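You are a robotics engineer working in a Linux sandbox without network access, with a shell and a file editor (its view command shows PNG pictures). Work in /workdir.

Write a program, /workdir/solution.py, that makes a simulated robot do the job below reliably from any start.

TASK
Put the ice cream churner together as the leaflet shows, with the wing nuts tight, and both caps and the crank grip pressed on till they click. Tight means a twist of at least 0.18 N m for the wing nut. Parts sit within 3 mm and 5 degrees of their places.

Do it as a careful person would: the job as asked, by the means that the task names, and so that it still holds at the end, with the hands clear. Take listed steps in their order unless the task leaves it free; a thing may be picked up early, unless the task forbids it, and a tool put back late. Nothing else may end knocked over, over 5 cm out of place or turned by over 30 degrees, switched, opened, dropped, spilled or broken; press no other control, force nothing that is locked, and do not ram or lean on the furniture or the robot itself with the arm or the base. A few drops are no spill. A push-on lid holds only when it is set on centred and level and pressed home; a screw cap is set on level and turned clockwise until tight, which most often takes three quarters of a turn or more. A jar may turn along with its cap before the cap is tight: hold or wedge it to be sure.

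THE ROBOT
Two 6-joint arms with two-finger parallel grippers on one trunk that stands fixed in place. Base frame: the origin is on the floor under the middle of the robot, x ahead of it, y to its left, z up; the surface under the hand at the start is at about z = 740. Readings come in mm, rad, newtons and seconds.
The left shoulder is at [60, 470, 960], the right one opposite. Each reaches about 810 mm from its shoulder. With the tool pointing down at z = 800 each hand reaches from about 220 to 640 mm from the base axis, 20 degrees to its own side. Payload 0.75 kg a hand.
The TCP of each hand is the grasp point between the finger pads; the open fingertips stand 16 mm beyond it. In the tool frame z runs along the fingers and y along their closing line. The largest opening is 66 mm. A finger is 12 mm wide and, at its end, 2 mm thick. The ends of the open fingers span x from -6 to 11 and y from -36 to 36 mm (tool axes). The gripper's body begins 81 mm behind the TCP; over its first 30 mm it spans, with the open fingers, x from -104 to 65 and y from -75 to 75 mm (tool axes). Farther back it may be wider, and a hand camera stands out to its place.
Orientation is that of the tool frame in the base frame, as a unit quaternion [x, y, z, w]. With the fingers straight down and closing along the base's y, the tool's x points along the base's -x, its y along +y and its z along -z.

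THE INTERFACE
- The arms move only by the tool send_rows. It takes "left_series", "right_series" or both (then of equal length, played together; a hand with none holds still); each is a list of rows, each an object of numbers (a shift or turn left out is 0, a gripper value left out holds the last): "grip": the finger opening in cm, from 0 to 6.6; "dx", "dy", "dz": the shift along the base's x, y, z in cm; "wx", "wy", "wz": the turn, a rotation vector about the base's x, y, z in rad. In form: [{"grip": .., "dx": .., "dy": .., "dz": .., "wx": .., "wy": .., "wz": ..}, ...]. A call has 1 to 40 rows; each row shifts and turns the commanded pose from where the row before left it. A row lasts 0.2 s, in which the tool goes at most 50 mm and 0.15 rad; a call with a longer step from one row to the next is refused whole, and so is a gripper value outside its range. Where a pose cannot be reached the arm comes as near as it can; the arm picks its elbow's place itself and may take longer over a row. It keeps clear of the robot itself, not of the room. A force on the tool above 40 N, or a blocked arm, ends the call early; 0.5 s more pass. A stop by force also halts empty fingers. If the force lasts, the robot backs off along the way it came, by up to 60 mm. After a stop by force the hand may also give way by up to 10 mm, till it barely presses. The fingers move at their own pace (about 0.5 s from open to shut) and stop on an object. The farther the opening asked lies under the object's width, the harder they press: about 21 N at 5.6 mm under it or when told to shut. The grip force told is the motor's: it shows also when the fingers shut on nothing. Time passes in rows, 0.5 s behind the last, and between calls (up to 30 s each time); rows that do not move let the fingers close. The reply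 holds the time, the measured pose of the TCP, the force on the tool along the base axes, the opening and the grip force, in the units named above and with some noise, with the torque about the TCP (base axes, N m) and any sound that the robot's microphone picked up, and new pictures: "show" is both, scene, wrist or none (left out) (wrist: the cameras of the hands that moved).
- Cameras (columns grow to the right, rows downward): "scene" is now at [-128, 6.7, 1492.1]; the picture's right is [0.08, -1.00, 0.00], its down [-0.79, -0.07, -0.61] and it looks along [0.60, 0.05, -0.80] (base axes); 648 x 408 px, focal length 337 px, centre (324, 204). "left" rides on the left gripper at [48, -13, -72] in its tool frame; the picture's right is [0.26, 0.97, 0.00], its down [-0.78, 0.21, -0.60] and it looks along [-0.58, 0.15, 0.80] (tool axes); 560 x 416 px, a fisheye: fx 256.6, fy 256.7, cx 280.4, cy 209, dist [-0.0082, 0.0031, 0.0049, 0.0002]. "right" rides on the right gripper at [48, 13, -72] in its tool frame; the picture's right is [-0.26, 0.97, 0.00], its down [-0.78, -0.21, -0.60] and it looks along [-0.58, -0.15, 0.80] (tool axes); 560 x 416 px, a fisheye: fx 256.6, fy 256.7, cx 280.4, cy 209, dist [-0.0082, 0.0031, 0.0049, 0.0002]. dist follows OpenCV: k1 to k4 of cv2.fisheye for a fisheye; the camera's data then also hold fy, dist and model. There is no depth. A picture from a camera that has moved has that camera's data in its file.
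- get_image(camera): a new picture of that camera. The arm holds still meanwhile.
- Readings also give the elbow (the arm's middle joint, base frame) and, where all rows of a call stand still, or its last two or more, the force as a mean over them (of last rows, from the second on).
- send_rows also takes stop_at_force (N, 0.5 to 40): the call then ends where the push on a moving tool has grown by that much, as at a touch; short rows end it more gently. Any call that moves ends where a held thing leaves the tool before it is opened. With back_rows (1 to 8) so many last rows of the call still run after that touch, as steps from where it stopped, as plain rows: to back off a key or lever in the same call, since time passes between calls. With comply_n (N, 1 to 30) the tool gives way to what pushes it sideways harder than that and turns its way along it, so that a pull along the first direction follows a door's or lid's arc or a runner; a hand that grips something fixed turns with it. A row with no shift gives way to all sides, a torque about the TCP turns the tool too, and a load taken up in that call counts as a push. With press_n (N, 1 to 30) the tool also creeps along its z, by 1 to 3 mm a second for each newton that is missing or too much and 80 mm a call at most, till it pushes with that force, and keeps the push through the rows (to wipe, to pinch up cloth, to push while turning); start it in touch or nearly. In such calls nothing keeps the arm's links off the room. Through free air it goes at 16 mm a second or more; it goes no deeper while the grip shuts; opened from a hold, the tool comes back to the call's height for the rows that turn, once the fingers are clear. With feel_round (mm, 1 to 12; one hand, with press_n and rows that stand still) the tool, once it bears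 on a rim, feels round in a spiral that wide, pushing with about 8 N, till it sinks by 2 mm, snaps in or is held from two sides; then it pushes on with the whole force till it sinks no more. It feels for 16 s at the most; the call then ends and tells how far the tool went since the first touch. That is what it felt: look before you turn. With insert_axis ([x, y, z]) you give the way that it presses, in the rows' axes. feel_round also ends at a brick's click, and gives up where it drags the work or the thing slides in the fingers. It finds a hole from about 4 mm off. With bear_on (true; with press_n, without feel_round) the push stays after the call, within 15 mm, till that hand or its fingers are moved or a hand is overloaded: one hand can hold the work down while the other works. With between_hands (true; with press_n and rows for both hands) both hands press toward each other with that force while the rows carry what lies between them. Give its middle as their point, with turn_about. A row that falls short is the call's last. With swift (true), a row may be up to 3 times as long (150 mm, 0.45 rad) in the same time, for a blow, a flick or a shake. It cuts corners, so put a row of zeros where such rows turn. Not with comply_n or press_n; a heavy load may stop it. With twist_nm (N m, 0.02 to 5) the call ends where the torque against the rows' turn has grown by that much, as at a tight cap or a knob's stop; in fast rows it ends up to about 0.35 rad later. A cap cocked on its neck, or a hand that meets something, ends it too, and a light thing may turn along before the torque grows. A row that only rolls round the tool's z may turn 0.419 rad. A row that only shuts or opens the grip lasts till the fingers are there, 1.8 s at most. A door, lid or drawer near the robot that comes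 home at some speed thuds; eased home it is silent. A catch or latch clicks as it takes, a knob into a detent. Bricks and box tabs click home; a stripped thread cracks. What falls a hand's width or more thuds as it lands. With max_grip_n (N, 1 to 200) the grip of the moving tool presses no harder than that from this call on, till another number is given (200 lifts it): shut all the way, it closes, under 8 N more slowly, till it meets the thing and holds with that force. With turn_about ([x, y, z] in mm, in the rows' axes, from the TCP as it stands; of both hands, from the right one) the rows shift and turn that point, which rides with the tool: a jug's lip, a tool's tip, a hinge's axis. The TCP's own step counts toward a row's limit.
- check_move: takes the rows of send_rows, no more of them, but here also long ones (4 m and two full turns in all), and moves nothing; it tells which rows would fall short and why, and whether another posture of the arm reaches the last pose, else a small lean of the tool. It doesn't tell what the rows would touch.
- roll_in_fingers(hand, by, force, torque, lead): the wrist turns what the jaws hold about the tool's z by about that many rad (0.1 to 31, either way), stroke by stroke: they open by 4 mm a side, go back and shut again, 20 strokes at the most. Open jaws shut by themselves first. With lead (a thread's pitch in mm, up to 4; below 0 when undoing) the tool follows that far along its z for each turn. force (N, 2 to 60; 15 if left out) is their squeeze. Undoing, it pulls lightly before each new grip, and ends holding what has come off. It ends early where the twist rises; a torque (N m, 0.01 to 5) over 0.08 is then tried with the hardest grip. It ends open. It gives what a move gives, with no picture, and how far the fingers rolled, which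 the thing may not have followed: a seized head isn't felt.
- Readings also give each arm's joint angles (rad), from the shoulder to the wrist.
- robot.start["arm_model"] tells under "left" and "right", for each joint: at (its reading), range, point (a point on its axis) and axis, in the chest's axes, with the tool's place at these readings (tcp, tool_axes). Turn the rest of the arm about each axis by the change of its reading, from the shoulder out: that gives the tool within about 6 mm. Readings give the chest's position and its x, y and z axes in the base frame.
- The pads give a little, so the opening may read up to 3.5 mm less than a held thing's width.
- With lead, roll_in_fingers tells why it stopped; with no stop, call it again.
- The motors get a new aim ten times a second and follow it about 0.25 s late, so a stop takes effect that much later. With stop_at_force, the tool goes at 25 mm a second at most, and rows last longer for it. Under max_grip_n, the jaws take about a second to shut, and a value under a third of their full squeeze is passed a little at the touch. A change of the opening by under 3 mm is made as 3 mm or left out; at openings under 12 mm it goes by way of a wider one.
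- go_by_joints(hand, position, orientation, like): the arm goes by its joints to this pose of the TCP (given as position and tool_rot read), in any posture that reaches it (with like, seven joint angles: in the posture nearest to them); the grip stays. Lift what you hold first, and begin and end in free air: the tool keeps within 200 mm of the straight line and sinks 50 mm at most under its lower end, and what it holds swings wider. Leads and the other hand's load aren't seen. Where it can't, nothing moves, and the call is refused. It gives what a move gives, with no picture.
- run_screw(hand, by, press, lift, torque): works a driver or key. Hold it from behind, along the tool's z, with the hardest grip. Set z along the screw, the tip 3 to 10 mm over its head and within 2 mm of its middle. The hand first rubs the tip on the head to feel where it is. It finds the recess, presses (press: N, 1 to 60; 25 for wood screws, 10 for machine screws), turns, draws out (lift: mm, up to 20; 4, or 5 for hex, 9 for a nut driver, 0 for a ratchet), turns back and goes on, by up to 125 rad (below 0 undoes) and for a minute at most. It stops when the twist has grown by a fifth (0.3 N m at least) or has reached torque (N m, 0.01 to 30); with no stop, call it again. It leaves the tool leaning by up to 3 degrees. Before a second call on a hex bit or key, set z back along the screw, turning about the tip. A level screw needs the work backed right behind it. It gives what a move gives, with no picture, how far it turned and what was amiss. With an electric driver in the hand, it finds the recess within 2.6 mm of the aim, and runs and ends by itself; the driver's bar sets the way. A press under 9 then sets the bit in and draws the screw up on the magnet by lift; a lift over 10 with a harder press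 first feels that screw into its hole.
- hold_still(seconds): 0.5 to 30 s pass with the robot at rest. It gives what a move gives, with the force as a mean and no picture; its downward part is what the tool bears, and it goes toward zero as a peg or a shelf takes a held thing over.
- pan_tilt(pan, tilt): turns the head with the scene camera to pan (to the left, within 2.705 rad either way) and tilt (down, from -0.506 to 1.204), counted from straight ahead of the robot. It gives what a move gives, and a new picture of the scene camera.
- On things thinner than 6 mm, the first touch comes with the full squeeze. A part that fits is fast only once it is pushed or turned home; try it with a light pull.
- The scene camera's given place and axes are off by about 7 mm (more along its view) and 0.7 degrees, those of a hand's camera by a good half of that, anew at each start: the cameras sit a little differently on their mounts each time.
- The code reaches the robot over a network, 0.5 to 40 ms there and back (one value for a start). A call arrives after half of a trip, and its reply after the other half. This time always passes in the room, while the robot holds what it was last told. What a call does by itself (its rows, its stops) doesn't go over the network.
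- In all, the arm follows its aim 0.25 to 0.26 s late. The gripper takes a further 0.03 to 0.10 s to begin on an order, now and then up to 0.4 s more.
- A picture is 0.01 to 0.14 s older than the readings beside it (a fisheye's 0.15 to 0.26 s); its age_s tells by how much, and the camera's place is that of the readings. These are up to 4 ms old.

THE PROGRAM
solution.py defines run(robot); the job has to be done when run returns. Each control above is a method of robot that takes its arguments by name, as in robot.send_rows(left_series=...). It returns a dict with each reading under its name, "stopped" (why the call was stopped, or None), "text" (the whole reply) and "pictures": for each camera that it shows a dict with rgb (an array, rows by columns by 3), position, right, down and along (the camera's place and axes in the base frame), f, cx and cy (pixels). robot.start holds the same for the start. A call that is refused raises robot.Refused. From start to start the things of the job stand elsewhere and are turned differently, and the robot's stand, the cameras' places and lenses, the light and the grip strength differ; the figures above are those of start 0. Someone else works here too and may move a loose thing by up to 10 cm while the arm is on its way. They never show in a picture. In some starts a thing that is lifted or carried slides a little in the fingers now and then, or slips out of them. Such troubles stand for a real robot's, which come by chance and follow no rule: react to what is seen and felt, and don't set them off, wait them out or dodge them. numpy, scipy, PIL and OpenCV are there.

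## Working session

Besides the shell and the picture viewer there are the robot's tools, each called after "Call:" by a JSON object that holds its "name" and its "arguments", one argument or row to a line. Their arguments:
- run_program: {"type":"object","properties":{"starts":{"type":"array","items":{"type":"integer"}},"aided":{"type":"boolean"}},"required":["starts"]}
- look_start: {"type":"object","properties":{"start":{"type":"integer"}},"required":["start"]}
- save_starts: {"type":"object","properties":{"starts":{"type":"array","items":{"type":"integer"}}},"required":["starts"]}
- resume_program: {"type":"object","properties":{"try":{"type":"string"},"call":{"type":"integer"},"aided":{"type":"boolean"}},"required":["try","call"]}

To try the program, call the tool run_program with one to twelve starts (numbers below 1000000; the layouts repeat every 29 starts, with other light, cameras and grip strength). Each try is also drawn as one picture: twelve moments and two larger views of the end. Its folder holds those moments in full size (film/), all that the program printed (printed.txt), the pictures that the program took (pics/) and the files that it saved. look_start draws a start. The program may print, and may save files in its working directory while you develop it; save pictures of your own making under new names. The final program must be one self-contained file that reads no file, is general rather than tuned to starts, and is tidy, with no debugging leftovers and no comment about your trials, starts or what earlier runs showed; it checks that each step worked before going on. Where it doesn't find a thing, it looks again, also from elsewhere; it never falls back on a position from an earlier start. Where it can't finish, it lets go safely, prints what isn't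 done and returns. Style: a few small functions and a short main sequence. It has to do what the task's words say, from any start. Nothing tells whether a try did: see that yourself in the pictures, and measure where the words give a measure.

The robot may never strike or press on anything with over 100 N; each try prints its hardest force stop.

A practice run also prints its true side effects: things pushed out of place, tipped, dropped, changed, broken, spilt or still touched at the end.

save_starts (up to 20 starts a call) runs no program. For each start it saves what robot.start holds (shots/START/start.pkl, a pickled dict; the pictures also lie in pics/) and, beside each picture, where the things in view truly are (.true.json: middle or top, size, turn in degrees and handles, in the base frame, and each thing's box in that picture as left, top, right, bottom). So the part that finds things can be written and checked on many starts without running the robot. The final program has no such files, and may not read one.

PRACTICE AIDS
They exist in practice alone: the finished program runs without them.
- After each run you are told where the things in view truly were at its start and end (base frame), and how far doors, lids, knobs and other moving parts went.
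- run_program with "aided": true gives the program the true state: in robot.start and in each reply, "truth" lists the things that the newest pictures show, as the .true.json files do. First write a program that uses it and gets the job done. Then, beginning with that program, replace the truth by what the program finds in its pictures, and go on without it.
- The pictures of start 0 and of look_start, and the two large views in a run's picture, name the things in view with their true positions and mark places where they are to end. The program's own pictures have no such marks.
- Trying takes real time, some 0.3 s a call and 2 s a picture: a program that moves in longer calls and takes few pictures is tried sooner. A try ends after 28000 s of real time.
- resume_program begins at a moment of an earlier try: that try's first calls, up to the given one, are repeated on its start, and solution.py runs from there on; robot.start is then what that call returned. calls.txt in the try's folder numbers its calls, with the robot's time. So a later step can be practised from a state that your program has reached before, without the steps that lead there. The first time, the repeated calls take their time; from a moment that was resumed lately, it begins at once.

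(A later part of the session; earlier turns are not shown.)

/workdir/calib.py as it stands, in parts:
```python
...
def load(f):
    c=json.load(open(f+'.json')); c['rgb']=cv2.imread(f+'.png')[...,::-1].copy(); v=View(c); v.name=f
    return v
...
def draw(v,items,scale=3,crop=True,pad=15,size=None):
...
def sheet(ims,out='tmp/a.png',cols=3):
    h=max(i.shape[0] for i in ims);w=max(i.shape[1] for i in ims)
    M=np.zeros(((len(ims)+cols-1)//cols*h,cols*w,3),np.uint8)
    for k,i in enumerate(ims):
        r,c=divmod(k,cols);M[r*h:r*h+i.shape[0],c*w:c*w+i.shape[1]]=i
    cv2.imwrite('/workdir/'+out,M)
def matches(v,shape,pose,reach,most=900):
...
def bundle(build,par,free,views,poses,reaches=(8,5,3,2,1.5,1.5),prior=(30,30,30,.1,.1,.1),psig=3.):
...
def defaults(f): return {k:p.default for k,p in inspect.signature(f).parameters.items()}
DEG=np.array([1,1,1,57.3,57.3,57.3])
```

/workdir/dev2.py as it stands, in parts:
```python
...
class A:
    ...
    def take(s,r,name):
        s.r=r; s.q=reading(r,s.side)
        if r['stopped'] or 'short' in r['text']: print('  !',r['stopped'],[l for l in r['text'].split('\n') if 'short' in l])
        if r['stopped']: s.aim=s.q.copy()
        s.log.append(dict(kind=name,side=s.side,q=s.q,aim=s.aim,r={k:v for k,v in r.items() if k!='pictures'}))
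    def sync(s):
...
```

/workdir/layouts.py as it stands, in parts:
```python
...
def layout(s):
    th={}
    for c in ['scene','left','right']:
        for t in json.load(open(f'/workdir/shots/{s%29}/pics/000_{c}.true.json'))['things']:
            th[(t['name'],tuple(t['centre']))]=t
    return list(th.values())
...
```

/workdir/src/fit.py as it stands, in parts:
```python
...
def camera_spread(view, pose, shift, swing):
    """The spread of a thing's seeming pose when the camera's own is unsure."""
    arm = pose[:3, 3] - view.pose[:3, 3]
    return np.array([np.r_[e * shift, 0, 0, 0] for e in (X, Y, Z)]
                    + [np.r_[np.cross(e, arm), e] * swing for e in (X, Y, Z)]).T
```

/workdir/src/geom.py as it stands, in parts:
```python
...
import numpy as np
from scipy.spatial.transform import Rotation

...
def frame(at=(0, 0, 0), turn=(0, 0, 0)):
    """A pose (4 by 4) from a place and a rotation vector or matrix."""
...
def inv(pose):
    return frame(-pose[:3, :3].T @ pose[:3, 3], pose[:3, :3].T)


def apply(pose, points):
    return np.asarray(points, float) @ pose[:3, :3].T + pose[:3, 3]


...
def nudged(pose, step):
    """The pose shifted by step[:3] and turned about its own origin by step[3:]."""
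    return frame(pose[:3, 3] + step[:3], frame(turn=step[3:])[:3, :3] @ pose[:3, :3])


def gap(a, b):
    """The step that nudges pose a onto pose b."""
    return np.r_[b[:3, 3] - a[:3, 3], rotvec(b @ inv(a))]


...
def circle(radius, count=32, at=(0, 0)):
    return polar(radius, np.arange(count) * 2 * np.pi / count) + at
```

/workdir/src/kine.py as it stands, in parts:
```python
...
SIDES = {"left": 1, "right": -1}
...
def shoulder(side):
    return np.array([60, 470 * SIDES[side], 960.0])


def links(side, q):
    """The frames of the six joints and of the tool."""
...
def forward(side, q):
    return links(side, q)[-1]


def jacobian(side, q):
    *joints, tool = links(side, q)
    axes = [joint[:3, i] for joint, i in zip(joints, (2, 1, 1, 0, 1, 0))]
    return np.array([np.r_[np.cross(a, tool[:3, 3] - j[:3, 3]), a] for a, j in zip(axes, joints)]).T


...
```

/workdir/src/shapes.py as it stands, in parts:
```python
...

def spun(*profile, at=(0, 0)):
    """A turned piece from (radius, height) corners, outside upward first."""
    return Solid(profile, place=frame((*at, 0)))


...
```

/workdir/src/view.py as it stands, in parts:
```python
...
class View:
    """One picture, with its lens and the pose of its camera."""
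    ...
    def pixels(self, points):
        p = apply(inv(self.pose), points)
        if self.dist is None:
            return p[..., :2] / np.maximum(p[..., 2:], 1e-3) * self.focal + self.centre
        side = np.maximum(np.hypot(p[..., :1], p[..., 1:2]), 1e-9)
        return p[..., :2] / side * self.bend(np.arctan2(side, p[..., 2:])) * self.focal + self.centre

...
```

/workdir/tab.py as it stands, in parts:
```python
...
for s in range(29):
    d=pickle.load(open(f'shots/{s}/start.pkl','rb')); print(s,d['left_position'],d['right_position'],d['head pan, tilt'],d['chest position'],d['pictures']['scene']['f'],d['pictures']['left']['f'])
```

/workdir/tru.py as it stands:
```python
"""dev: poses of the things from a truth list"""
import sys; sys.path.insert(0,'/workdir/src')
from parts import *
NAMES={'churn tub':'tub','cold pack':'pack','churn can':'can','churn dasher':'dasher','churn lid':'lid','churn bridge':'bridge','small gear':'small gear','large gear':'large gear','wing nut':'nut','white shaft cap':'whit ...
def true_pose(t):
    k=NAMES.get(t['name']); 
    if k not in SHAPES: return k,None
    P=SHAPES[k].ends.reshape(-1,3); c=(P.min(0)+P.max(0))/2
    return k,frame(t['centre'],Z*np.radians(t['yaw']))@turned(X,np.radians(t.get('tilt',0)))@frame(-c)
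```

```bash
cd /workdir; cat > t5.py <<'E'
from calib import *
from kine import *
D=pickle.load(open('tmp/tour.pkl','rb'))
def mount(side):
    s=SIDES[side]
    return frame((48.3,-12.8*s,-72.1),Rotation.from_matrix(np.array([[.2565*s,.9666,0],[-.7757,.2057*s,-.5966],[-.5766,.1531*s,.8025]]).T).as_matrix())
def torques(side,q,load=0):
    F=links(side,q); J=F[:6]; axes=[j[:3,i] for j,i in zip(J,(2,1,1,0,1,0))]
    ms=[(1,.8,apply(F[1],(20,0,200))),(2,.32,apply(F[2],(105,0,0))),(3,.41,apply(F[3],(250,0,0))),(4,.115,apply(F[4],(46,0,0))),(5,.6,apply(F[6],(-25,0,-140)))]
    return np.array([sum(np.cross(p-J[i][:3,3],[0,0,-9.81e-3*m])@axes[i] for k,m,p in ms if k>=i) for i in range(6)])
def feats(side,d,kinds):
    q=d['q']; J=jacobian(side,q); T=forward(side,q); C=d['read']
    sh=lambda A,o:np.r_[A[:3]+np.cross(A[3:].T,C[:3,3]-o).T,A[3:]]
    Jc=sh(J,T[:3,3]); cols=[]; tau=torques(side,q)
    for k in kinds:
        if k=='off': cols.append(Jc[:,:5])
        if k=='mount': cols.append(np.kron(np.eye(2),T[:3,:3]))
        if k=='flex': cols.append((Jc*tau)[:,1:])
        if k=='flex2': cols.append((Jc*tau)[:,1:3])
        if k=='base': cols.append(sh(np.eye(6),shoulder(side))[:,:5])
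        if k=='gain': cols.append(Jc*(q-q0))
        if k=='sgn': cols.append((Jc*np.sign(d['aim']-q)))
        if k=='sgt': cols.append((Jc*np.tanh(tau/.02))[:,[3,5]])
        if k=='len':
            F=links(side,q); cols.append(np.array([np.r_[F[1][:3,2],0,0,0],np.r_[F[2][:3,0],0,0,0]]).T)
        if k=='sin': cols.append(np.c_[Jc*np.sin(q),Jc*np.cos(q)])
    return np.concatenate(cols,1),Jc
if __name__=='__main__':
  for key,L in D.items():
    side=key[1]; q0=np.mean([d['q'] for d in L],0); print(key)
    for kinds in (['off','mount'],['off','mount','base'],['off','mount','flex'],['off','mount','gain'],['off','mount','sgn'],['off','mount','len'],['off','mount','flex','sgt'],['off','mount','flex','base','len']):
        W=np.array([1,1,1,250,250,250.])
        A=np.concatenate([feats(side,d,kinds)[0]*W[:,None] for d in L]); b=np.concatenate([gap(d['read'],d['true'])*W for d in L])
        x=np.linalg.lstsq(A,b,rcond=None)[0]; r=(b-A@x).reshape(-1,6)/W*DEG
        print('  ',kinds,r.std(0),'\n      off',x[:5]*57.3,'mount',x[5:11]*DEG,'rest',x[11:]*57.3)
E
python3 t5.py
```

```text
('5', 'left')
   ['off', 'mount'] [1.11 1.17 1.22 0.2  0.22 0.13] 
      off [-1.75  0.83 -1.31  5.01  1.72] mount [ 3.27  3.69  3.8  -0.09  0.38  3.5 ] rest []
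   ['off', 'mount', 'base'] [0.94 1.03 0.73 0.18 0.2  0.13] 
      off [-1.59  0.36 -0.44  4.81  1.42] mount [ 3.2   3.96  3.08 -0.06  0.33  3.68] rest [ 149.64 -123.47   50.98    0.16   -0.14]
   ['off', 'mount', 'flex'] [1.16 1.19 0.99 0.2  0.23 0.12] 
      off [-1.76  1.13 -1.9   5.02  1.62] mount [ 3.47  3.73  2.89 -0.08  0.45  3.51] rest [-0.05  0.19 -0.51 -0.83 -0.05]
   ['off', 'mount', 'gain'] [1.01 1.16 0.9  0.21 0.24 0.15] 
      off [-1.76  0.94 -1.3   5.02  1.63] mount [ 3.18  3.67  3.18 -0.07  0.36  3.49] rest [-0.24 -0.02  0.33  0.18  0.33 -0.03]
   ['off', 'mount', 'sgn'] [1.03 1.09 1.22 0.2  0.22 0.16] 
      off [-1.78  0.42 -1.26  5.01  1.71] mount [ 3.28  3.72  3.74 -0.08  0.39  3.5 ] rest [-0.06 -0.42  0.05  0.02 -0.02 -0.02]
   ['off', 'mount', 'len'] [1.1  1.18 0.79 0.2  0.22 0.13] 
      off [-1.75  0.43 -0.85  5.01  1.7 ] mount [ 3.26  3.71  4.72 -0.09  0.36  3.51] rest [ 69.66 140.65]
   ['off', 'mount', 'flex', 'sgt'] [1.15 1.22 0.98 0.18 0.23 0.12] 
      off [-1.76  1.13 -1.91  5.04  1.62] mount [ 3.46  3.7   2.87 -0.07  0.44  3.5 ] rest [-0.05  0.2  -1.44 -0.81  1.71  0.13 -0.08]
   ['off', 'mount', 'flex', 'base', 'len'] [0.92 1.03 0.69 0.18 0.21 0.13] 
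      off [-1.59  0.34  0.8   4.79  1.39] mount [ 3.2   4.02  2.66 -0.07  0.32  3.69] rest [  -0.01   -0.34    0.19    0.21   -0.17  155.58 -125.96   45.51    0.17   -0.16  -18.31   13.75]
('5', 'right')
   ['off', 'mount'] [1.06 1.33 1.16 0.27 0.24 0.13] 
      off [-1.65 -0.37 -0.28  3.55  1.42] mount [ 5.72 -1.89 -1.13  0.11 -0.04 -3.41] rest []
   ['off', 'mount', 'base'] [0.87 0.78 0.84 0.19 0.18 0.09] 
      off [-0.91 -0.64 -0.31  3.05  1.62] mount [ 5.28 -0.77 -3.01  0.18 -0.05 -2.66] rest [ 239.58 -104.17 -166.94    0.15    0.45]
   ['off', 'mount', 'flex'] [1.   1.39 1.1  0.25 0.25 0.14] 
      off [-1.66 -0.22 -0.63  3.58  1.51] mount [ 5.75 -1.94 -1.54  0.14 -0.03 -3.43] rest [-0.02  0.11  0.24 -1.11  0.34]
   ['off', 'mount', 'gain'] [1.01 1.35 1.11 0.25 0.25 0.14] 
      off [-1.66 -0.29 -0.15  3.56  1.23] mount [ 5.74 -1.88 -2.22  0.14 -0.05 -3.42] rest [-0.18 -0.21 -0.1   0.03  0.19  0.02]
   ['off', 'mount', 'sgn'] [1.03 1.23 1.15 0.27 0.24 0.15] 
      off [-1.65 -0.19 -0.27  3.51  1.4 ] mount [ 5.61 -1.86 -1.16  0.09 -0.06 -3.44] rest [-0.05  0.19 -0.01 -0.07 -0.03  0.03]
   ['off', 'mount', 'len'] [1.03 1.34 1.11 0.27 0.24 0.13] 
      off [-1.66 -0.48 -0.15  3.55  1.42] mount [ 5.76 -1.87 -1.53  0.11 -0.05 -3.41] rest [-28.62  51.68]
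   ['off', 'mount', 'flex', 'sgt'] [1.   1.39 1.1  0.25 0.25 0.14] 
      off [-1.66 -0.21 -0.53  3.58  1.5 ] mount [ 5.77 -1.94 -1.58  0.14 -0.02 -3.43] rest [-0.02  0.08  0.22 -1.14  3.35 -0.01 -0.15]
   ['off', 'mount', 'flex', 'base', 'len'] [0.86 0.78 0.85 0.15 0.19 0.09] 
      off [-0.91 -1.03  0.33  3.01  1.55] mount [ 5.27 -0.68 -3.79  0.17 -0.05 -2.66] rest [   0.05   -0.11   -0.03    0.31    0.58  288.52  -29.71 -138.43    0.26    0.41  -93.94    2.22]
('34', 'left')
   ['off', 'mount'] [1.12 1.17 1.66 0.18 0.22 0.14] 
      off [-1.85  1.01 -1.56  5.08  1.79] mount [-1.97  4.86  0.61 -0.24 -0.12  4.1 ] rest []
   ['off', 'mount', 'base'] [0.71 0.82 0.85 0.15 0.2  0.14] 
      off [-1.6   0.3  -0.55  4.84  1.59] mount [-2.14  5.3  -1.38 -0.21 -0.18  4.36] rest [ 204.44 -193.76  -48.91    0.22   -0.15]
   ['off', 'mount', 'flex'] [1.25 1.16 1.23 0.17 0.26 0.13] 
      off [-1.86  1.42 -2.87  5.11  1.67] mount [-1.65  4.9  -0.72 -0.22 -0.    4.11] rest [-0.07  0.41 -0.93 -1.31 -1.46]
   ['off', 'mount', 'gain'] [0.85 1.08 1.1  0.18 0.27 0.19] 
      off [-1.87  1.17 -1.52  5.1   1.62] mount [-2.12  4.81 -0.55 -0.22 -0.15  4.08] rest [-0.44 -0.03  0.48  0.24  0.52 -0.05]
   ['off', 'mount', 'sgn'] [1.06 1.1  1.67 0.17 0.24 0.14] 
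      off [-1.87  0.94 -1.51  5.07  1.76] mount [-2.04  4.95  0.43 -0.25 -0.11  4.09] rest [-0.05 -0.07  0.03  0.04 -0.03 -0.02]
   ['off', 'mount', 'len'] [0.95 1.3  0.9  0.18 0.22 0.14] 
      off [-1.85  0.41 -0.88  5.08  1.77] mount [-1.99  4.9   1.61 -0.24 -0.14  4.1 ] rest [ 81.79 210.77]
   ['off', 'mount', 'flex', 'sgt'] [1.25 1.14 1.23 0.17 0.26 0.13] 
      off [-1.86  1.42 -2.88  5.13  1.67] mount [-1.67  4.88 -0.71 -0.21 -0.01  4.11] rest [-0.07  0.41 -1.79 -1.28 -0.69  0.13 -0.04]
   ['off', 'mount', 'flex', 'base', 'len'] [0.71 0.77 0.8  0.15 0.2  0.13] 
      off [-1.58  0.15  0.85  4.84  1.53] mount [-1.96  5.41 -2.38 -0.2  -0.13  4.39] rest [   0.     -0.36   -0.3    -0.02   -1.    193.96 -198.12  -40.09    0.24   -0.13  -53.16   45.15]
('34', 'right')
   ['off', 'mount'] [1.03 1.1  1.07 0.23 0.21 0.13] 
      off [-1.67 -0.48 -0.12  3.48  1.37] mount [ 3.42 -3.99 -4.19 -0.09 -0.17 -2.69] rest []
   ['off', 'mount', 'base'] [0.77 0.63 0.87 0.16 0.16 0.09] 
      off [-0.98 -0.79 -0.29  3.08  1.66] mount [ 3.01 -2.99 -6.35 -0.04 -0.18 -2.  ] rest [ 228.06 -111.65 -206.52    0.03    0.42]
   ['off', 'mount', 'flex'] [0.96 1.18 1.05 0.19 0.23 0.14] 
      off [-1.68 -0.41 -0.89  3.52  1.51] mount [ 3.39 -4.07 -4.48 -0.05 -0.18 -2.71] rest [-0.01  0.23  0.46 -1.3  -0.07]
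   ['off', 'mount', 'gain'] [0.98 1.13 1.06 0.2  0.23 0.14] 
      off [-1.68 -0.43 -0.04  3.5   1.25] mount [ 3.42 -4.02 -4.89 -0.05 -0.18 -2.7 ] rest [-0.11 -0.1  -0.04 -0.04  0.23  0.01]
   ['off', 'mount', 'sgn'] [0.95 1.1  1.07 0.22 0.2  0.16] 
      off [-1.7  -0.24 -0.13  3.49  1.42] mount [ 3.47 -4.03 -4.04 -0.08 -0.17 -2.69] rest [0.05 0.24 0.02 0.02 0.07 0.02]
   ['off', 'mount', 'len'] [0.99 1.12 1.04 0.23 0.21 0.13] 
      off [-1.67 -0.57 -0.02  3.48  1.37] mount [ 3.46 -3.98 -4.57 -0.09 -0.18 -2.69] rest [-26.6   41.75]
   ['off', 'mount', 'flex', 'sgt'] [0.96 1.18 1.05 0.19 0.23 0.14] 
      off [-1.68 -0.41 -0.83  3.52  1.51] mount [ 3.4  -4.07 -4.5  -0.05 -0.18 -2.71] rest [-0.01  0.21  0.43 -1.31  1.96 -0.   -0.1 ]
   ['off', 'mount', 'flex', 'base', 'len'] [0.74 0.65 0.86 0.11 0.16 0.09] 
      off [-0.99 -1.19  0.16  3.07  1.66] mount [ 3.01 -2.94 -6.85 -0.03 -0.17 -2.01] rest [   0.05   -0.05    0.06   -0.18    0.42  265.23  -53.1  -182.32    0.13    0.37  -71.37   15.79]
```

```bash
cd /workdir
python3 -c "
import pickle,cv2,numpy as np
L=pickle.load(open('runs/009_start5/log.pkl','rb'))
F=[l for l in L if l['kind']=='pic' and l['tag']=='finger']
out=[]
for i in (6,10):
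    im=F[i]['pic']['rgb'][130:,:,::-1].astype(float); im=np.clip((im/110)**.8*255,0,255).astype(np.uint8)
    im=cv2.resize(im,None,fx=3,fy=3,interpolation=2)
    for x in range(0,560,20):
        cv2.line(im,(x*3+1,0),(x*3+1,10),(0,0,255)); cv2.putText(im,str(x),(x*3-10,22),0,.4,(0,0,255))
        for y in range(140,416,20): cv2.circle(im,(x*3+1,(y-130)*3+1),1,(0,0,255),-1)
    for y in range(140,416,20): cv2.putText(im,str(y),(0,(y-130)*3+5),0,.4,(0,0,255))
    out.append(im)
cv2.imwrite('tmp/a.png',np.vstack(out))
"
```

```text
(no output)
```

View /workdir/tmp/a.png

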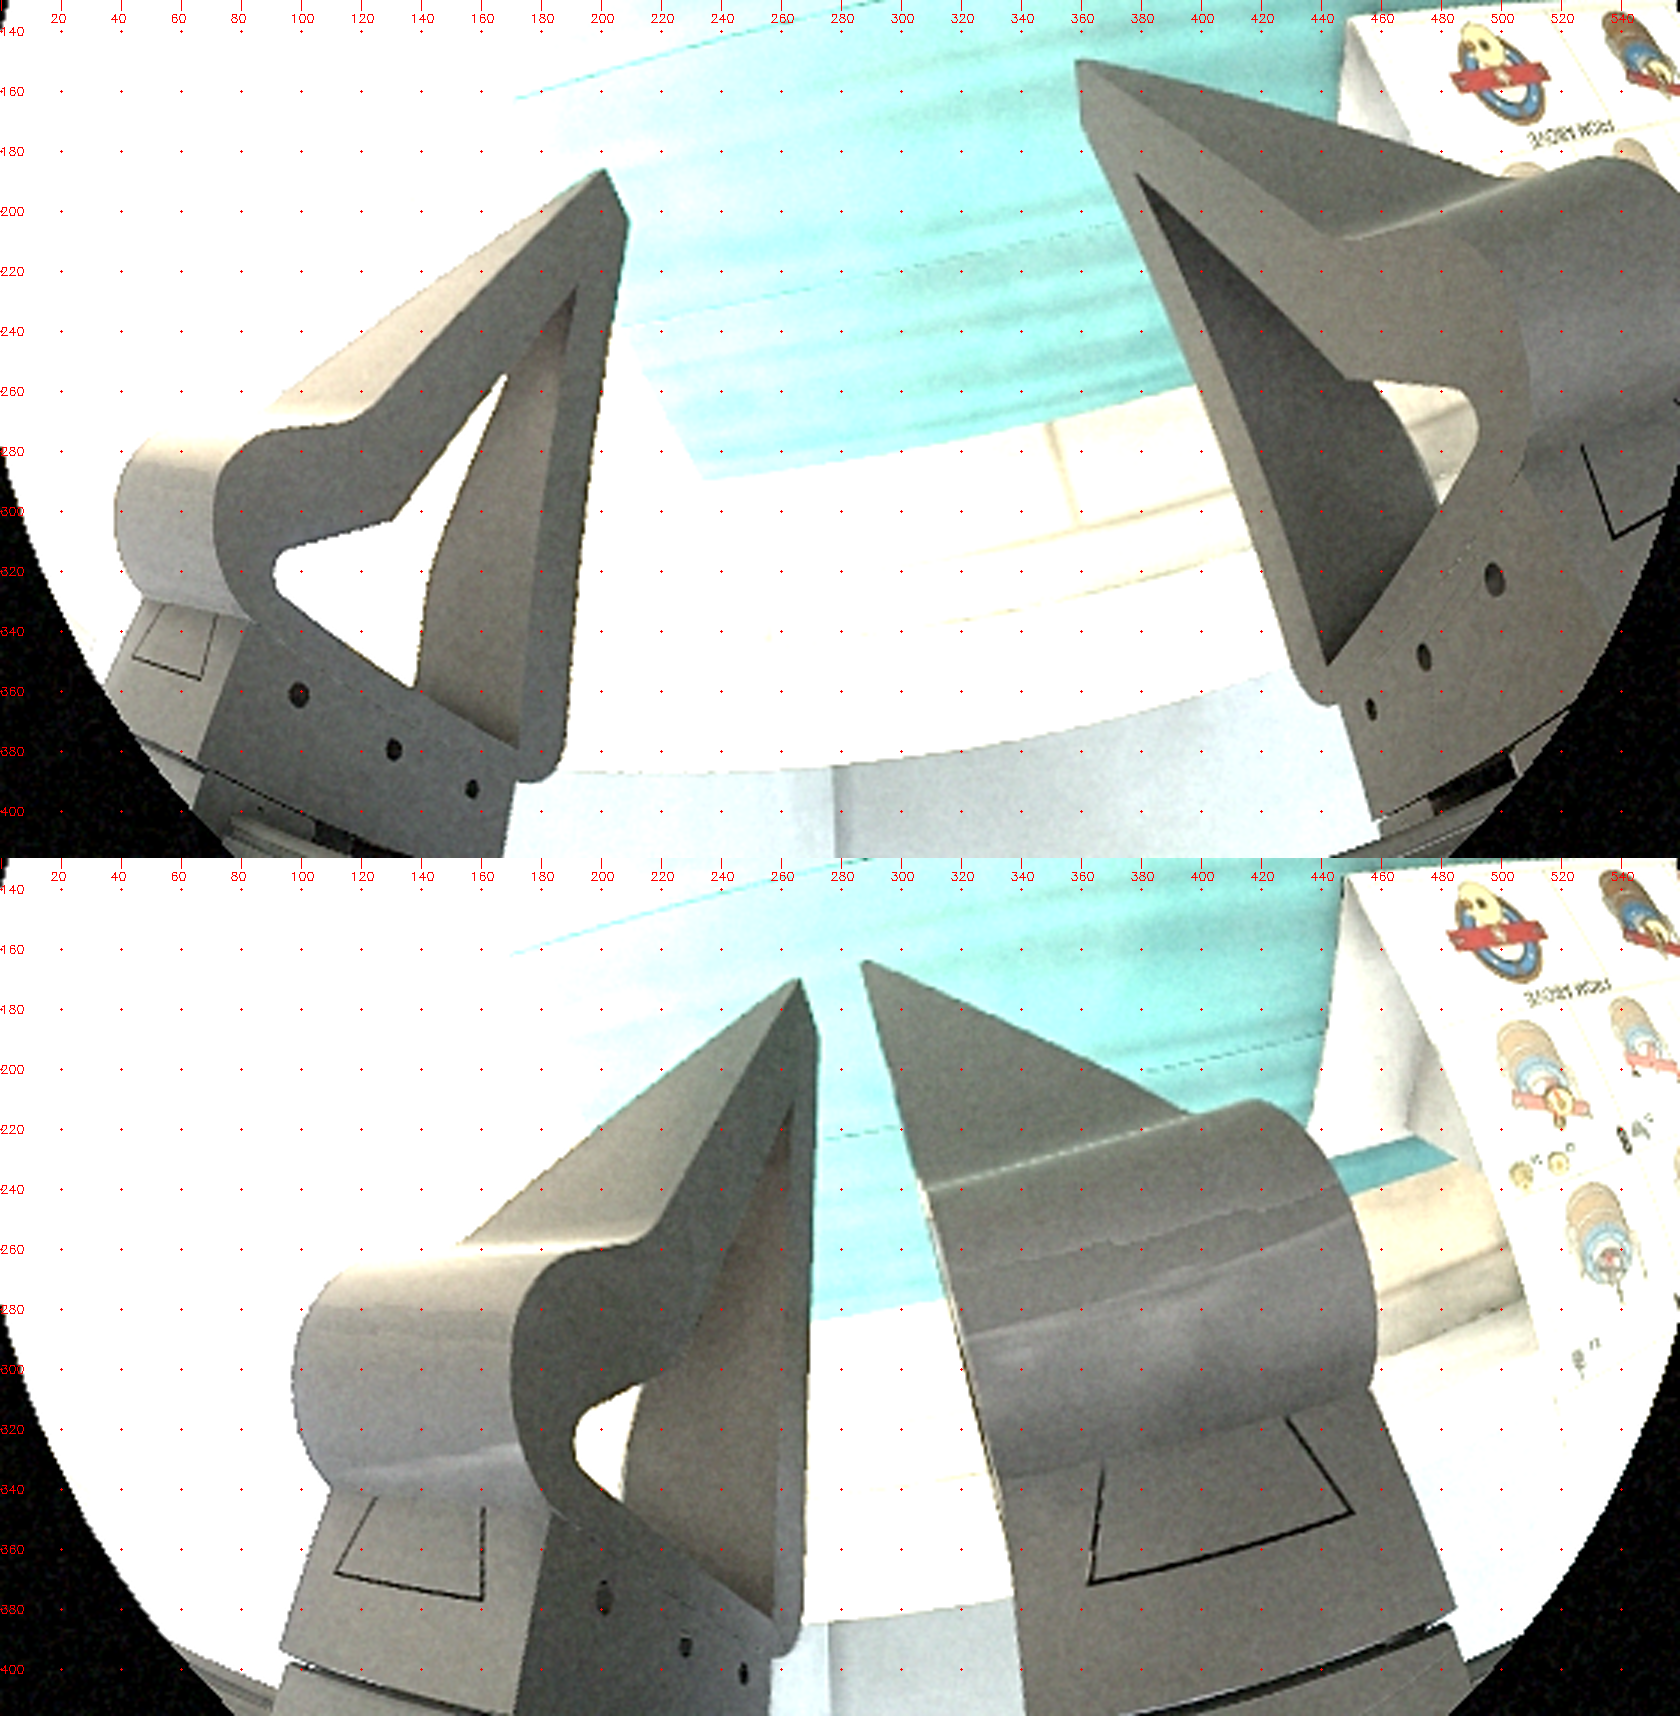

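```bash
cd /workdir; cat > t6.py <<'E'
from t5 import *
L=pickle.load(open('runs/009_start5/log.pkl','rb'))
F=[l for l in L if l['kind']=='pic' and l['tag']=='finger']
obs={(-1,66):dict(tu=(201,186),tl=(209,203),bl=(188,380),ki=(122,266),wa=(191.5,226),wl=(172,379),wk=(130.5,302),hi=(82,337),ho=(48,329),h1=(99,361),h2=(131,379),h3=(157,392),mo=(44,349),mi=(66,356)),
(-1,8.2):dict(tu=(266,170),tl=(272.5,189),bl=(267,388),ki=(219,254),wa=(264,211),wl=(258,383),wk=(223,300),hi=(184,346),ho=(110,339),h1=(201,376),h2=(228,392),h3=(247,401),mo=(111.5,368),mi=(160,377),ko=(152,257),bo=(93,393)),
(1,66):dict(tu=(358,150),tl=(359.5,170),bl=(431,355),ki=(447,209),wa=(378,187),wl=(442,351),wk=(449,256),h1=(497.5,323),h2=(474,348.5),h3=(456.5,366),ko=(497,189),hi=(506,290),mi=(538,309)),
(1,8.2):dict(tu=(287,164),ki=(308,241),ko=(397,214),hi=(333,336),ho=(456,306),mi=(362.5,371),mo=(450.5,348),bo=(485,380))}
names=sorted({k for o in obs.values() for k in o}); v=View(F[6]['pic']); M=mount('right')
def res(x):
    v.pose=nudged(M,x[:6]); P=dict(zip(names,x[6:].reshape(-1,3))); out=[]
    for (s,op),o in obs.items():
        for k,p in o.items(): out+=list(v.pixels((P[k]+[0,op/2,0])*[1,s,1])-p)
    return np.r_[out,(x[0]-4.8)*10,(x[2]+2)*10,x[1]/4,x[3:6]/.007]
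r=least_squares(res,np.r_[np.zeros(6),np.tile([0,5,-20.],len(names))],loss='soft_l1')
print(r.x[:6]*DEG,np.abs(r.fun).max(),r.fun.std())
for k,p in zip(names,r.x[6:].reshape(-1,3)): print(k,p)
E
python3 t6.py
```

```text
[ 4.8   0.29 -2.    0.17  0.   -0.65] 5.276549128219017 0.9482376372720115
bl [-26.6    7.06 -53.16]
bo [ 18.15  27.08 -70.98]
h1 [ 11.77   7.84 -62.03]
h2 [ -0.39   7.88 -61.95]
h3 [-12.31   7.85 -61.86]
hi [ 18.7    7.87 -59.06]
ho [ 18.32  27.01 -58.77]
ki [ 18.2    5.71 -37.47]
ko [ 17.25  25.24 -34.34]
mi [ 18.9   11.16 -64.94]
mo [ 18.38  23.68 -64.86]
tl [-0.36 -0.37 14.72]
tu [ 8.08  0.18 16.16]
wa [ 2.44  1.57 -3.31]
wk [  9.46   6.84 -43.07]
wl [-17.18   7.01 -55.43]
```

```bash
cd /workdir; python3 - <<'E'
import re
s=open('src/shapes.py').read()
s=s.replace('''def spun(*profile''','''class Hull(Solid):
    """The convex solid around some corners."""

    def __init__(self, corners):
        hull = ConvexHull(corners)
        self.planes, normals = hull.equations, hull.equations[:, :3]
        pairs = [(i, j, np.delete(hull.simplices[i], k)) for i, near in enumerate(hull.neighbors)
                 for k, j in enumerate(near) if i < j and normals[i] @ normals[j] < 0.999]
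        self.ends = np.array([hull.points[ends] for _, _, ends in pairs])
        self.faces = np.array([normals[[i, j]] for i, j, _ in pairs])
        self.sharp = self.faces.prod(1).sum(1) < 0.85

    def holds(self, points):
        return (points @ self.planes[:, :3].T + self.planes[:, 3] < 0).all(-1)


def spun(*profile''')
open('src/shapes.py','w').write(s)
s=open('src/geom.py').read()
s=s.replace("from scipy.spatial.transform","from scipy.spatial import ConvexHull\nfrom scipy.spatial.transform")
open('src/geom.py','w').write(s)
E
cat > t7.py <<'E'
from t5 import *
from parts import *
import glob
def wedge(tux=8.1,tuz=16,tuy=0.,tlx=-.4,tlz=15,tly=0.,blx=-26.6,bly=7.06,kix=18.2,kiy=5.7,toy=1.,kox=17.6,koy=25.3):
    return np.array([(tux,tuy,tuz),(tlx,tly,tlz),(blx,bly,-53.2),(kix,kiy,-35),(tux,toy,tuz),(kox,koy,-35)])
class Wire:
    def __init__(s,op,**k):
        w=wedge(**k); E=[];
        for sg in(1,-1):
            p=(w+[0,op/2,0])*[1,sg,1]
            E+=[(p[0],p[1]),(p[1],p[1]+(p[2]-p[1])*.93),(p[4],p[4]+(p[5]-p[4])*.9),(p[0],p[0]+(p[3]-p[0])*.9)]
        s.ends=np.array(E); n=np.array([6,50,40,20]*2); s.edge=np.repeat(np.arange(8),n); s.share=np.concatenate([(np.arange(k)+.5)/k for k in n])
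        al=(s.ends[:,1]-s.ends[:,0])[s.edge]; s.points=s.ends[s.edge,0]+al*s.share[:,None]; s.pieces=al/n[s.edge,None]; s.faces=np.zeros((len(al),2,3))
    def showing(s,eye): return np.arange(len(s.points))
    def blocks(s,p,e): return np.zeros(len(p),bool)
V=[]
for s in range(29):
    st=pickle.load(open(f'shots/{s}/start.pkl','rb'))
    for side in SIDES: V.append(View(st['pictures'][side],mount(side)))
W=Wire(66); Ps=[]
for v in V:
    f=Fit(v,W,np.eye(4),camera_spread(v,np.eye(4),4,.007)); Ps.append(f.pose)
par=defaults(wedge)
par,Ps=bundle(lambda **k:Wire(66,**k),par,[k for k in par],V,Ps,reaches=(3,2,1.5),prior=(3,3,3,.005,.005,.005))
G=np.array([gap(v.pose,inv(p)@v.pose) for v,p in zip(V,Ps)])*DEG
print(G[::2].mean(0),G[1::2].mean(0),G.std(0)); print(G[10:12])
W=Wire(66,**par)
sheet([draw(v,[(W,p)],scale=1.7,crop=False) for v,p in list(zip(V,Ps))[10:14]],cols=2)
E
time python3 t7.py
```

```text
med res 0.12803536090339018 {'tux': 8.45, 'tuz': 14.55, 'tuy': 0.38, 'tlx': -1.2, 'tlz': 13.85, 'tly': 0.06, 'blx': -25.6, 'bly': 6.77, 'kix': 17.43, 'kiy': 5.99, 'toy': 1.81, 'kox': 18.21, 'koy': 23.25}
[ 1.59  0.41 -3.53 -0.07  0.3  -0.04] [ 0.12  0.53 -3.51  0.11  0.18  0.09] [3.35 2.9  3.77 0.24 0.23 0.24]
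[[ 3.38  0.05 -0.34 -0.1   0.42 -0.52]
 [ 5.14  0.64 -4.82  0.14  0.17 -0.48]]
real	1m50.753s
user	2m5.247s
sys	0m4.269s
```

View /workdir/tmp/a.png

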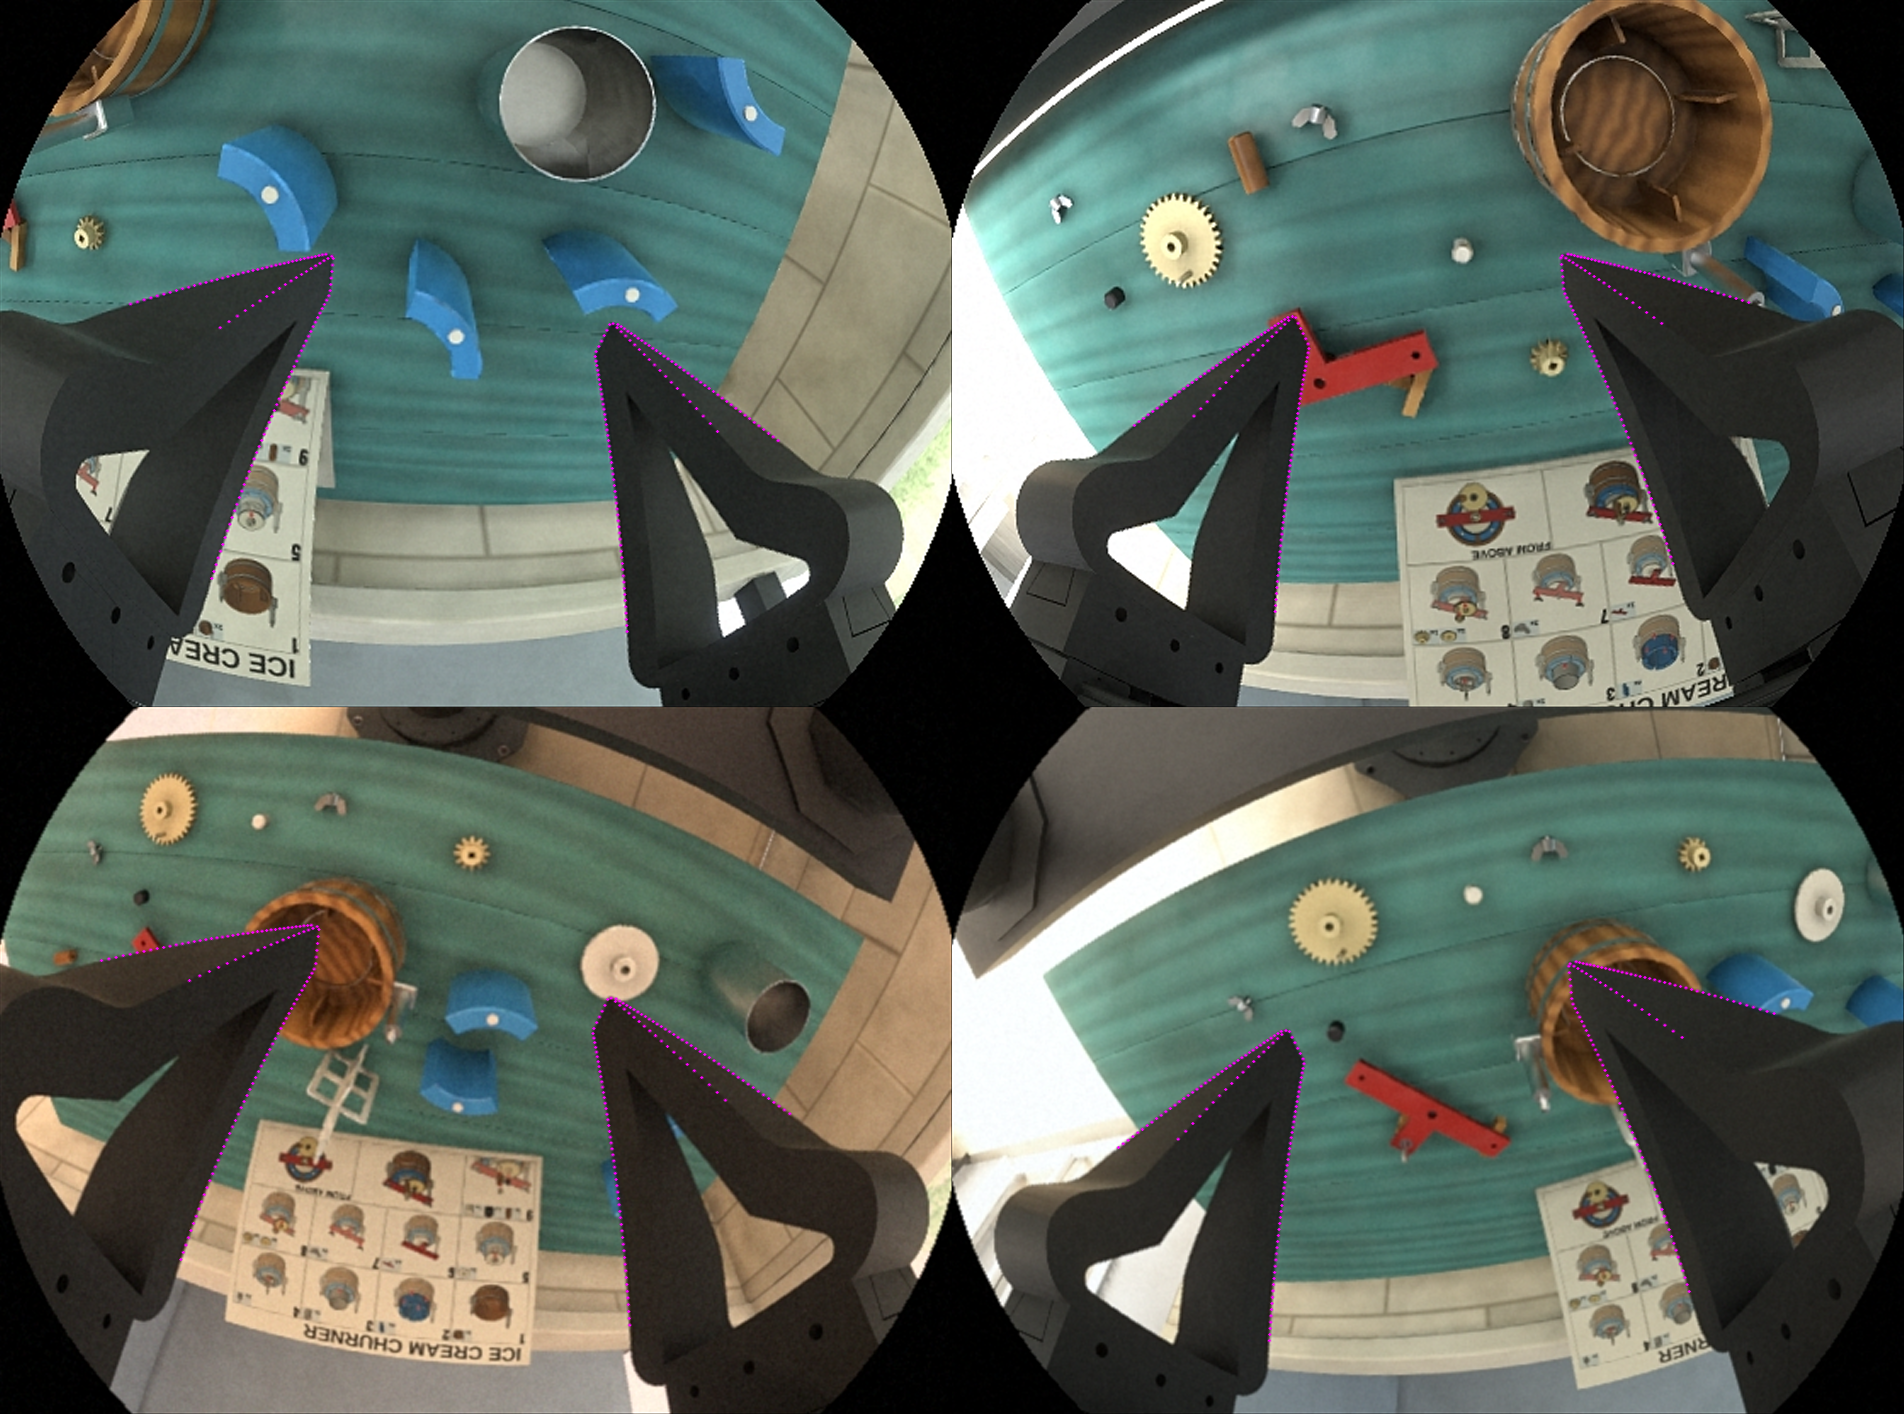

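```bash
cd /workdir; python3 - <<'E'
src=open('t7.py').read().split("V=[]")[0]
exec(src)
par={'tux': 7.6, 'tuz': 17.5, 'tuy': 0.38, 'tlx': -2.05, 'tlz': 16.8, 'tly': 0.06, 'blx': -26.4, 'bly': 6.77, 'kix': 16.6, 'kiy': 5.99, 'toy': 1.81, 'kox': 17.4, 'koy': 23.25}
G=[]
for run in('5','34'):
    F=[l for l in pickle.load(open(f'runs/009_start{run}/log.pkl','rb')) if l['kind']=='pic' and l['tag']=='finger' and l['opening']>5]
    for side in SIDES:
        g=[(View(l['pic'],mount(side)),l['opening']) for l in F if l['side']==side]
        v=g[0][0]; f=Fit(v,Wire(66,**par),np.eye(4),camera_spread(v,np.eye(4),4,.007)); G.append([g,inv(f.pose)@v.pose,side])
K=list(par); x=np.r_[[par[k] for k in K],np.zeros(24)]; x0=x.copy()
tourz=[3.3,-1.8,-.3,-5.]
for reach in(4,3,2,1.5):
    M=[]
    for j,(g,C,side) in enumerate(G):
        for v,op in g:
            v.pose=nudged(C,x[13+6*j:][:6]); m=matches(v,Wire(op,**dict(zip(K,x))),np.eye(4),reach); M.append((j,v,op,m))
    def res(x):
        o=[]
        for j,v,op,(idx,t,n,w) in M:
            v.pose=nudged(G[j][1],x[13+6*j:][:6]); o.append(((v.pixels(Wire(op,**dict(zip(K,x))).points[idx])-t)*n).sum(1)*w)
        gs=np.array([gap(mount(G[j][2]),nudged(G[j][1],x[13+6*j:][:6])) for j in range(4)])
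        return np.concatenate(o+[(gs[:,3:]/.004).ravel(),[(gs[:,2].mean()-np.mean(tourz))*10,(x[0]-7.6)*10],(x-x0)[:13]/5])
    r=least_squares(res,x,loss='cauchy',f_scale=reach/4,x_scale='jac',max_nfev=10); x=r.x
print(np.median(abs(r.fun)),{k:round(float(a),2) for k,a in zip(K,x)})
for j in range(4): print(gap(mount(G[j][2]),nudged(G[j][1],x[13+6*j:][:6]))*DEG)
E
```

```text
0.15675262985649588 {'tux': 7.6, 'tuz': 16.79, 'tuy': 0.0, 'tlx': -2.12, 'tlz': 16.5, 'tly': -0.1, 'blx': -27.41, 'bly': 6.91, 'kix': 17.18, 'kiy': 5.6, 'toy': 1.72, 'kox': 17.69, 'koy': 24.7}
[ 2.31  0.19  2.99 -0.09  0.35 -0.48]
[ 4.11  0.58 -1.41  0.16  0.03 -0.47]
[-2.94  1.79 -0.99 -0.32 -0.1   0.13]
[ 1.44 -1.67 -4.39 -0.11 -0.01  0.13]
```

```bash
cd /workdir; cat > t8.py <<'E'
from t5 import *
for run in('5','34'):
  L=pickle.load(open(f'runs/009_start{run}/log.pkl','rb'))
  for side in SIDES:
    R=[l for l in L if l['side']==side and l['kind']=='rows'][1:27]
    q=np.array([l['q'] for l in R]); a=np.array([l['aim'] for l in R]); d=np.diff(a,axis=0); q=q[1:]; a=a[1:]
    tau=np.array([torques(side,x) for x in q]); print(run,side)
    for j in range(6):
        ok=abs(d[:,j])>.04
        A=np.c_[np.ones(len(q)),tau[:,j],np.sign(d[:,j]),np.sign(d[:,j])*(abs(tau[:,j])-abs(tau[:,j]).mean())][ok]; b=(a-q)[ok,j]*1e3
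        if j==0: A=A[:,[0,2]]
        x=np.linalg.lstsq(A,b,rcond=None)[0]; print('  ',j,x,'res %.2f'%(b-A@x).std(),'tau',tau[:,j].min().round(2),tau[:,j].max().round(2))
    F=np.array([np.r_[l['r'][side+'_wrist_force'],np.array(l['r'][side+'_moment'])*1e3] for l in R])[1:]
    tq=np.array([jacobian(side,x).T@f for x,f in zip(q,F)])/1e3
    for j in range(6):
        A=np.c_[np.ones(len(q)),tau[:,j],(a-q)[:,j]]; x=np.linalg.lstsq(A,tq[:,j],rcond=None)[0]; print('     kp',j,x,'res %.3f'%(tq[:,j]-A@x).std())
print(L[5]['r']['text'])
E
python3 t8.py
```

```text
5 left
   0 [-0.09  4.37] res 3.58 tau 0.0 0.0
   1 [-1.17 -3.1   9.62  1.26] res 2.01 tau 0.68 7.66
   2 [-22.55   3.64   7.11 -10.42] res 3.93 tau 3.23 3.73
   3 [ 1.01 -5.03  3.82 15.91] res 3.14 tau -0.16 0.25
   4 [  2.51 -18.89   0.11  -7.2 ] res 2.51 tau -0.18 0.34
   5 [-0.11 -4.29  7.3  61.59] res 4.43 tau -0.04 0.08
     kp 0 [ -0.     0.   -27.96] res 0.327
     kp 1 [-0.43  0.25 25.45] res 0.270
     kp 2 [   2.45   -1.3  -229.1 ] res 1.230
     kp 3 [0.01 0.   0.69] res 0.156
     kp 4 [  0.81  -5.06 -49.24] res 1.363
     kp 5 [-0.01 -0.54 -8.73] res 0.057
5 right
   0 [2.53 3.97] res 2.16 tau 0.0 0.0
   1 [ 0.17 -3.29 11.25  1.1 ] res 3.53 tau 2.39 8.54
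   2 [16.78 -6.86  7.02 29.38] res 6.22 tau 3.38 3.64
   3 [ -2.09 -18.31   2.35  -1.09] res 2.60 tau -0.23 0.18
   4 [  1.34 -20.99   0.37  20.88] res 5.08 tau -0.03 0.29
   5 [ 5.   -4.1   5.41 36.73] res 3.95 tau -0.08 0.07
     kp 0 [  0.12   0.   -28.28] res 0.313
     kp 1 [-1.35  0.35 -0.16] res 0.491
     kp 2 [  30.49   -8.91 -177.36] res 1.620
     kp 3 [-0.06 -0.28  6.92] res 0.149
     kp 4 [  2.29 -12.97 -21.35] res 1.305
     kp 5 [ 0.04 -0.03 -6.26] res 0.044
34 left
   0 [0.63 4.3 ] res 2.66 tau 0.0 0.0
   1 [-2.78 -2.67 10.09  0.97] res 2.78 tau 0.71 7.65
   2 [-20.8    2.85   8.11   4.1 ] res 4.01 tau 3.23 3.73
   3 [  1.21 -11.17   2.68   5.38] res 3.45 tau -0.16 0.25
   4 [ 1.52 -8.97  1.31 -6.43] res 3.05 tau -0.18 0.34
   5 [  0.41 -16.63   6.72 -15.81] res 4.19 tau -0.04 0.08
     kp 0 [ -0.03   0.   -36.73] res 0.226
     kp 1 [-0.16  0.18 30.13] res 0.235
     kp 2 [   2.87   -1.47 -223.33] res 0.985
     kp 3 [-0.04  0.09 -3.76] res 0.189
     kp 4 [  0.25  -2.23 152.22] res 1.272
     kp 5 [-0.  -0.8 -9. ] res 0.061
34 right
   0 [1.73 3.9 ] res 2.84 tau 0.0 0.0
   1 [-4.84 -2.27  9.67  1.56] res 3.24 tau 2.38 8.54
   2 [ 4.81 -3.97  8.79 -5.24] res 5.95 tau 3.39 3.64
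   3 [ -0.6  -18.66   3.79  -5.32] res 2.46 tau -0.23 0.18
   4 [  4.07 -34.87   0.49 -15.18] res 4.60 tau -0.02 0.29
   5 [ 1.76 -9.62  6.62 18.54] res 3.83 tau -0.08 0.07
     kp 0 [  0.14   0.   -23.78] res 0.259
     kp 1 [-1.15  0.29 -3.94] res 0.498
     kp 2 [  10.43   -3.36 -178.57] res 1.496
     kp 3 [-0.04 -0.14 11.76] res 0.144
     kp 4 [ 1.86 -9.62 48.35] res 1.304
     kp 5 [ 0.01 -0.5  -5.76] res 0.039Traceback (most recent call last):
  File "/workdir/t8.py", line 17, in <module>
    print(L[5]['r']['text'])
          ~~~~^^^^^
KeyError: 'r'
```

```bash
cd /workdir; python3 layouts.py | cut -c1-330; python3 - <<'E'
import sys; sys.path.insert(0,'/workdir')
from layouts import *
for s in range(29):
    print(s,[(int(t['centre'][0]),int(t['centre'][1]),int(t['yaw'])) for t in layout(s) if t['name']=='churn tub'],sorted({t['name'] for t in layout(s)}-{'churn tub','cold pack','churn can','churn dasher','churn lid','churn bridge','small gear','large gear','wing nut','white shaft cap','black axle cap','wooden crank grip'}),len(layout(s)),end='; ')
E
```

```text
churn tub L: 22 of 29 [(685, 13, 'L'), (681, 20, 'L'), (669, 24, 'L'), (669, 15, 'L'), (663, 25, 'L'), (663, 18, 'L'), (634, 26, 'R'), (602, 2, 'L'), (598, 1, 'L'), (597, 14, 'L'), (596, 28, 'R'), (596, 12, 'L'), (584, 3, 'R')] min (440, 27, 'L')
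cold pack L: 113 of 116 [(727, 4, 'L'), (711, 21, 'L'), (710, 0, 'L'), (707, 10, 'L'), (704, 21, 'L'), (685, 20, 'L'), (685, 9, 'R'), (668, 18, 'L'), (665, 19, 'R'), (660, 14, 'L'), (656, 0, 'L'), (655, 2, 'L'), (644, 23, 'L'), (643, 13, 'L'), (640, 15, 'L'), (640, 7, 'L'), (637, 10, 'L'), (635, 4, 'L'), (634, 11, 'L'), (628, 16
churn can L: 29 of 29 [(582, 21, 'L')] min (242, 11, 'L')
churn dasher L: 26 of 29 [(689, 4, 'R'), (679, 3, 'R'), (657, 6, 'L'), (636, 17, 'L'), (633, 15, 'L'), (617, 9, 'L'), (595, 20, 'L'), (579, 13, 'L')] min (259, 5, 'L')
churn lid L: 28 of 29 [(583, 8, 'L')] min (180, 5, 'L')
churn bridge L: 1 of 29 [(712, 15, 'R'), (685, 18, 'R'), (667, 13, 'R'), (636, 1, 'R'), (629, 7, 'R'), (622, 22, 'R'), (620, 25, 'R'), (613, 21, 'R'), (605, 2, 'R'), (603, 11, 'L'), (596, 20, 'R'), (593, 17, 'R'), (590, 0, 'R'), (583, 8, 'R'), (580, 6, 'R')] min (425, 10, 'R')
small gear L: 4 of 28 [(695, 7, 'L'), (641, 16, 'R'), (625, 5, 'L'), (597, 9, 'R')] min (227, 3, 'R')
large gear L: 3 of 29 [(700, 8, 'L'), (692, 27, 'R'), (690, 0, 'L'), (585, 15, 'R')] min (197, 28, 'R')
wing nut L: 7 of 57 [(697, 11, 'L'), (660, 8, 'R'), (654, 20, 'R'), (648, 7, 'L'), (621, 21, 'R'), (606, 11, 'R'), (588, 24, 'R')] min (231, 5, 'R')
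white shaft cap L: 3 of 29 [(693, 23, 'R'), (653, 18, 'R'), (593, 20, 'L'), (593, 16, 'L'), (581, 4, 'R'), (577, 5, 'R')] min (172, 12, 'R')
black axle cap L: 4 of 29 [(619, 0, 'R'), (581, 13, 'L')] min (231, 22, 'R')
wooden crank grip L: 1 of 29 [(693, 21, 'R'), (627, 14, 'R'), (599, 4, 'R'), (581, 1, 'R')] min (179, 16, 'R')
wooden rest L: 0 of 2 [(677, 17, 'R')] min (512, 12, 'R')
0 [(432, 101, -90)] [] 16; 1 [(531, 101, -5)] [] 16; 2 [(547, 116, 19)] [] 16; 3 [(445, -30, -89)] [] 16; 4 [(487, -202, -90)] [] 16; 5 [(325, 117, -166)] [] 16; 6 [(442, 51, -92)] [] 16; 7 [(414, 119, -110)] [] 16; 8 [(421, 41, 179)] [] 16; 9 [(432, -54, -87)] [] 16; 10 [(437, -128, -90)] [] 16; 11 [(436, 220, -91)] [] 16; 12 [(428, 1, -81)] ['wooden rest'] 16; 13 [(585, 30, 179)] [] 16; 14 [(436, 6, -86)] [] 16; 15 [(591, 63, -6)] [] 16; 16 [(296, -3, 127)] [] 16; 17 [(358, 58, 4)] ['wooden rest'] 16; 18 [(638, 144, 89)] [] 16; 19 [(367, 142, 151)] [] 16; 20 [(634, 103, -99)] [] 16; 21 [(433, 73, -168)] [] 16; 22 [(436, 49, -89)] [] 16; 23 [(489, 90, 84)] [] 16; 24 [(582, 50, -163)] [] 16; 25 [(532, 3, 123)] [] 16; 26 [(504, -17, 25)] [] 16; 27 [(316, 111, 16)] [] 16; 28 [(484, -51, -15)] [] 16; 
```

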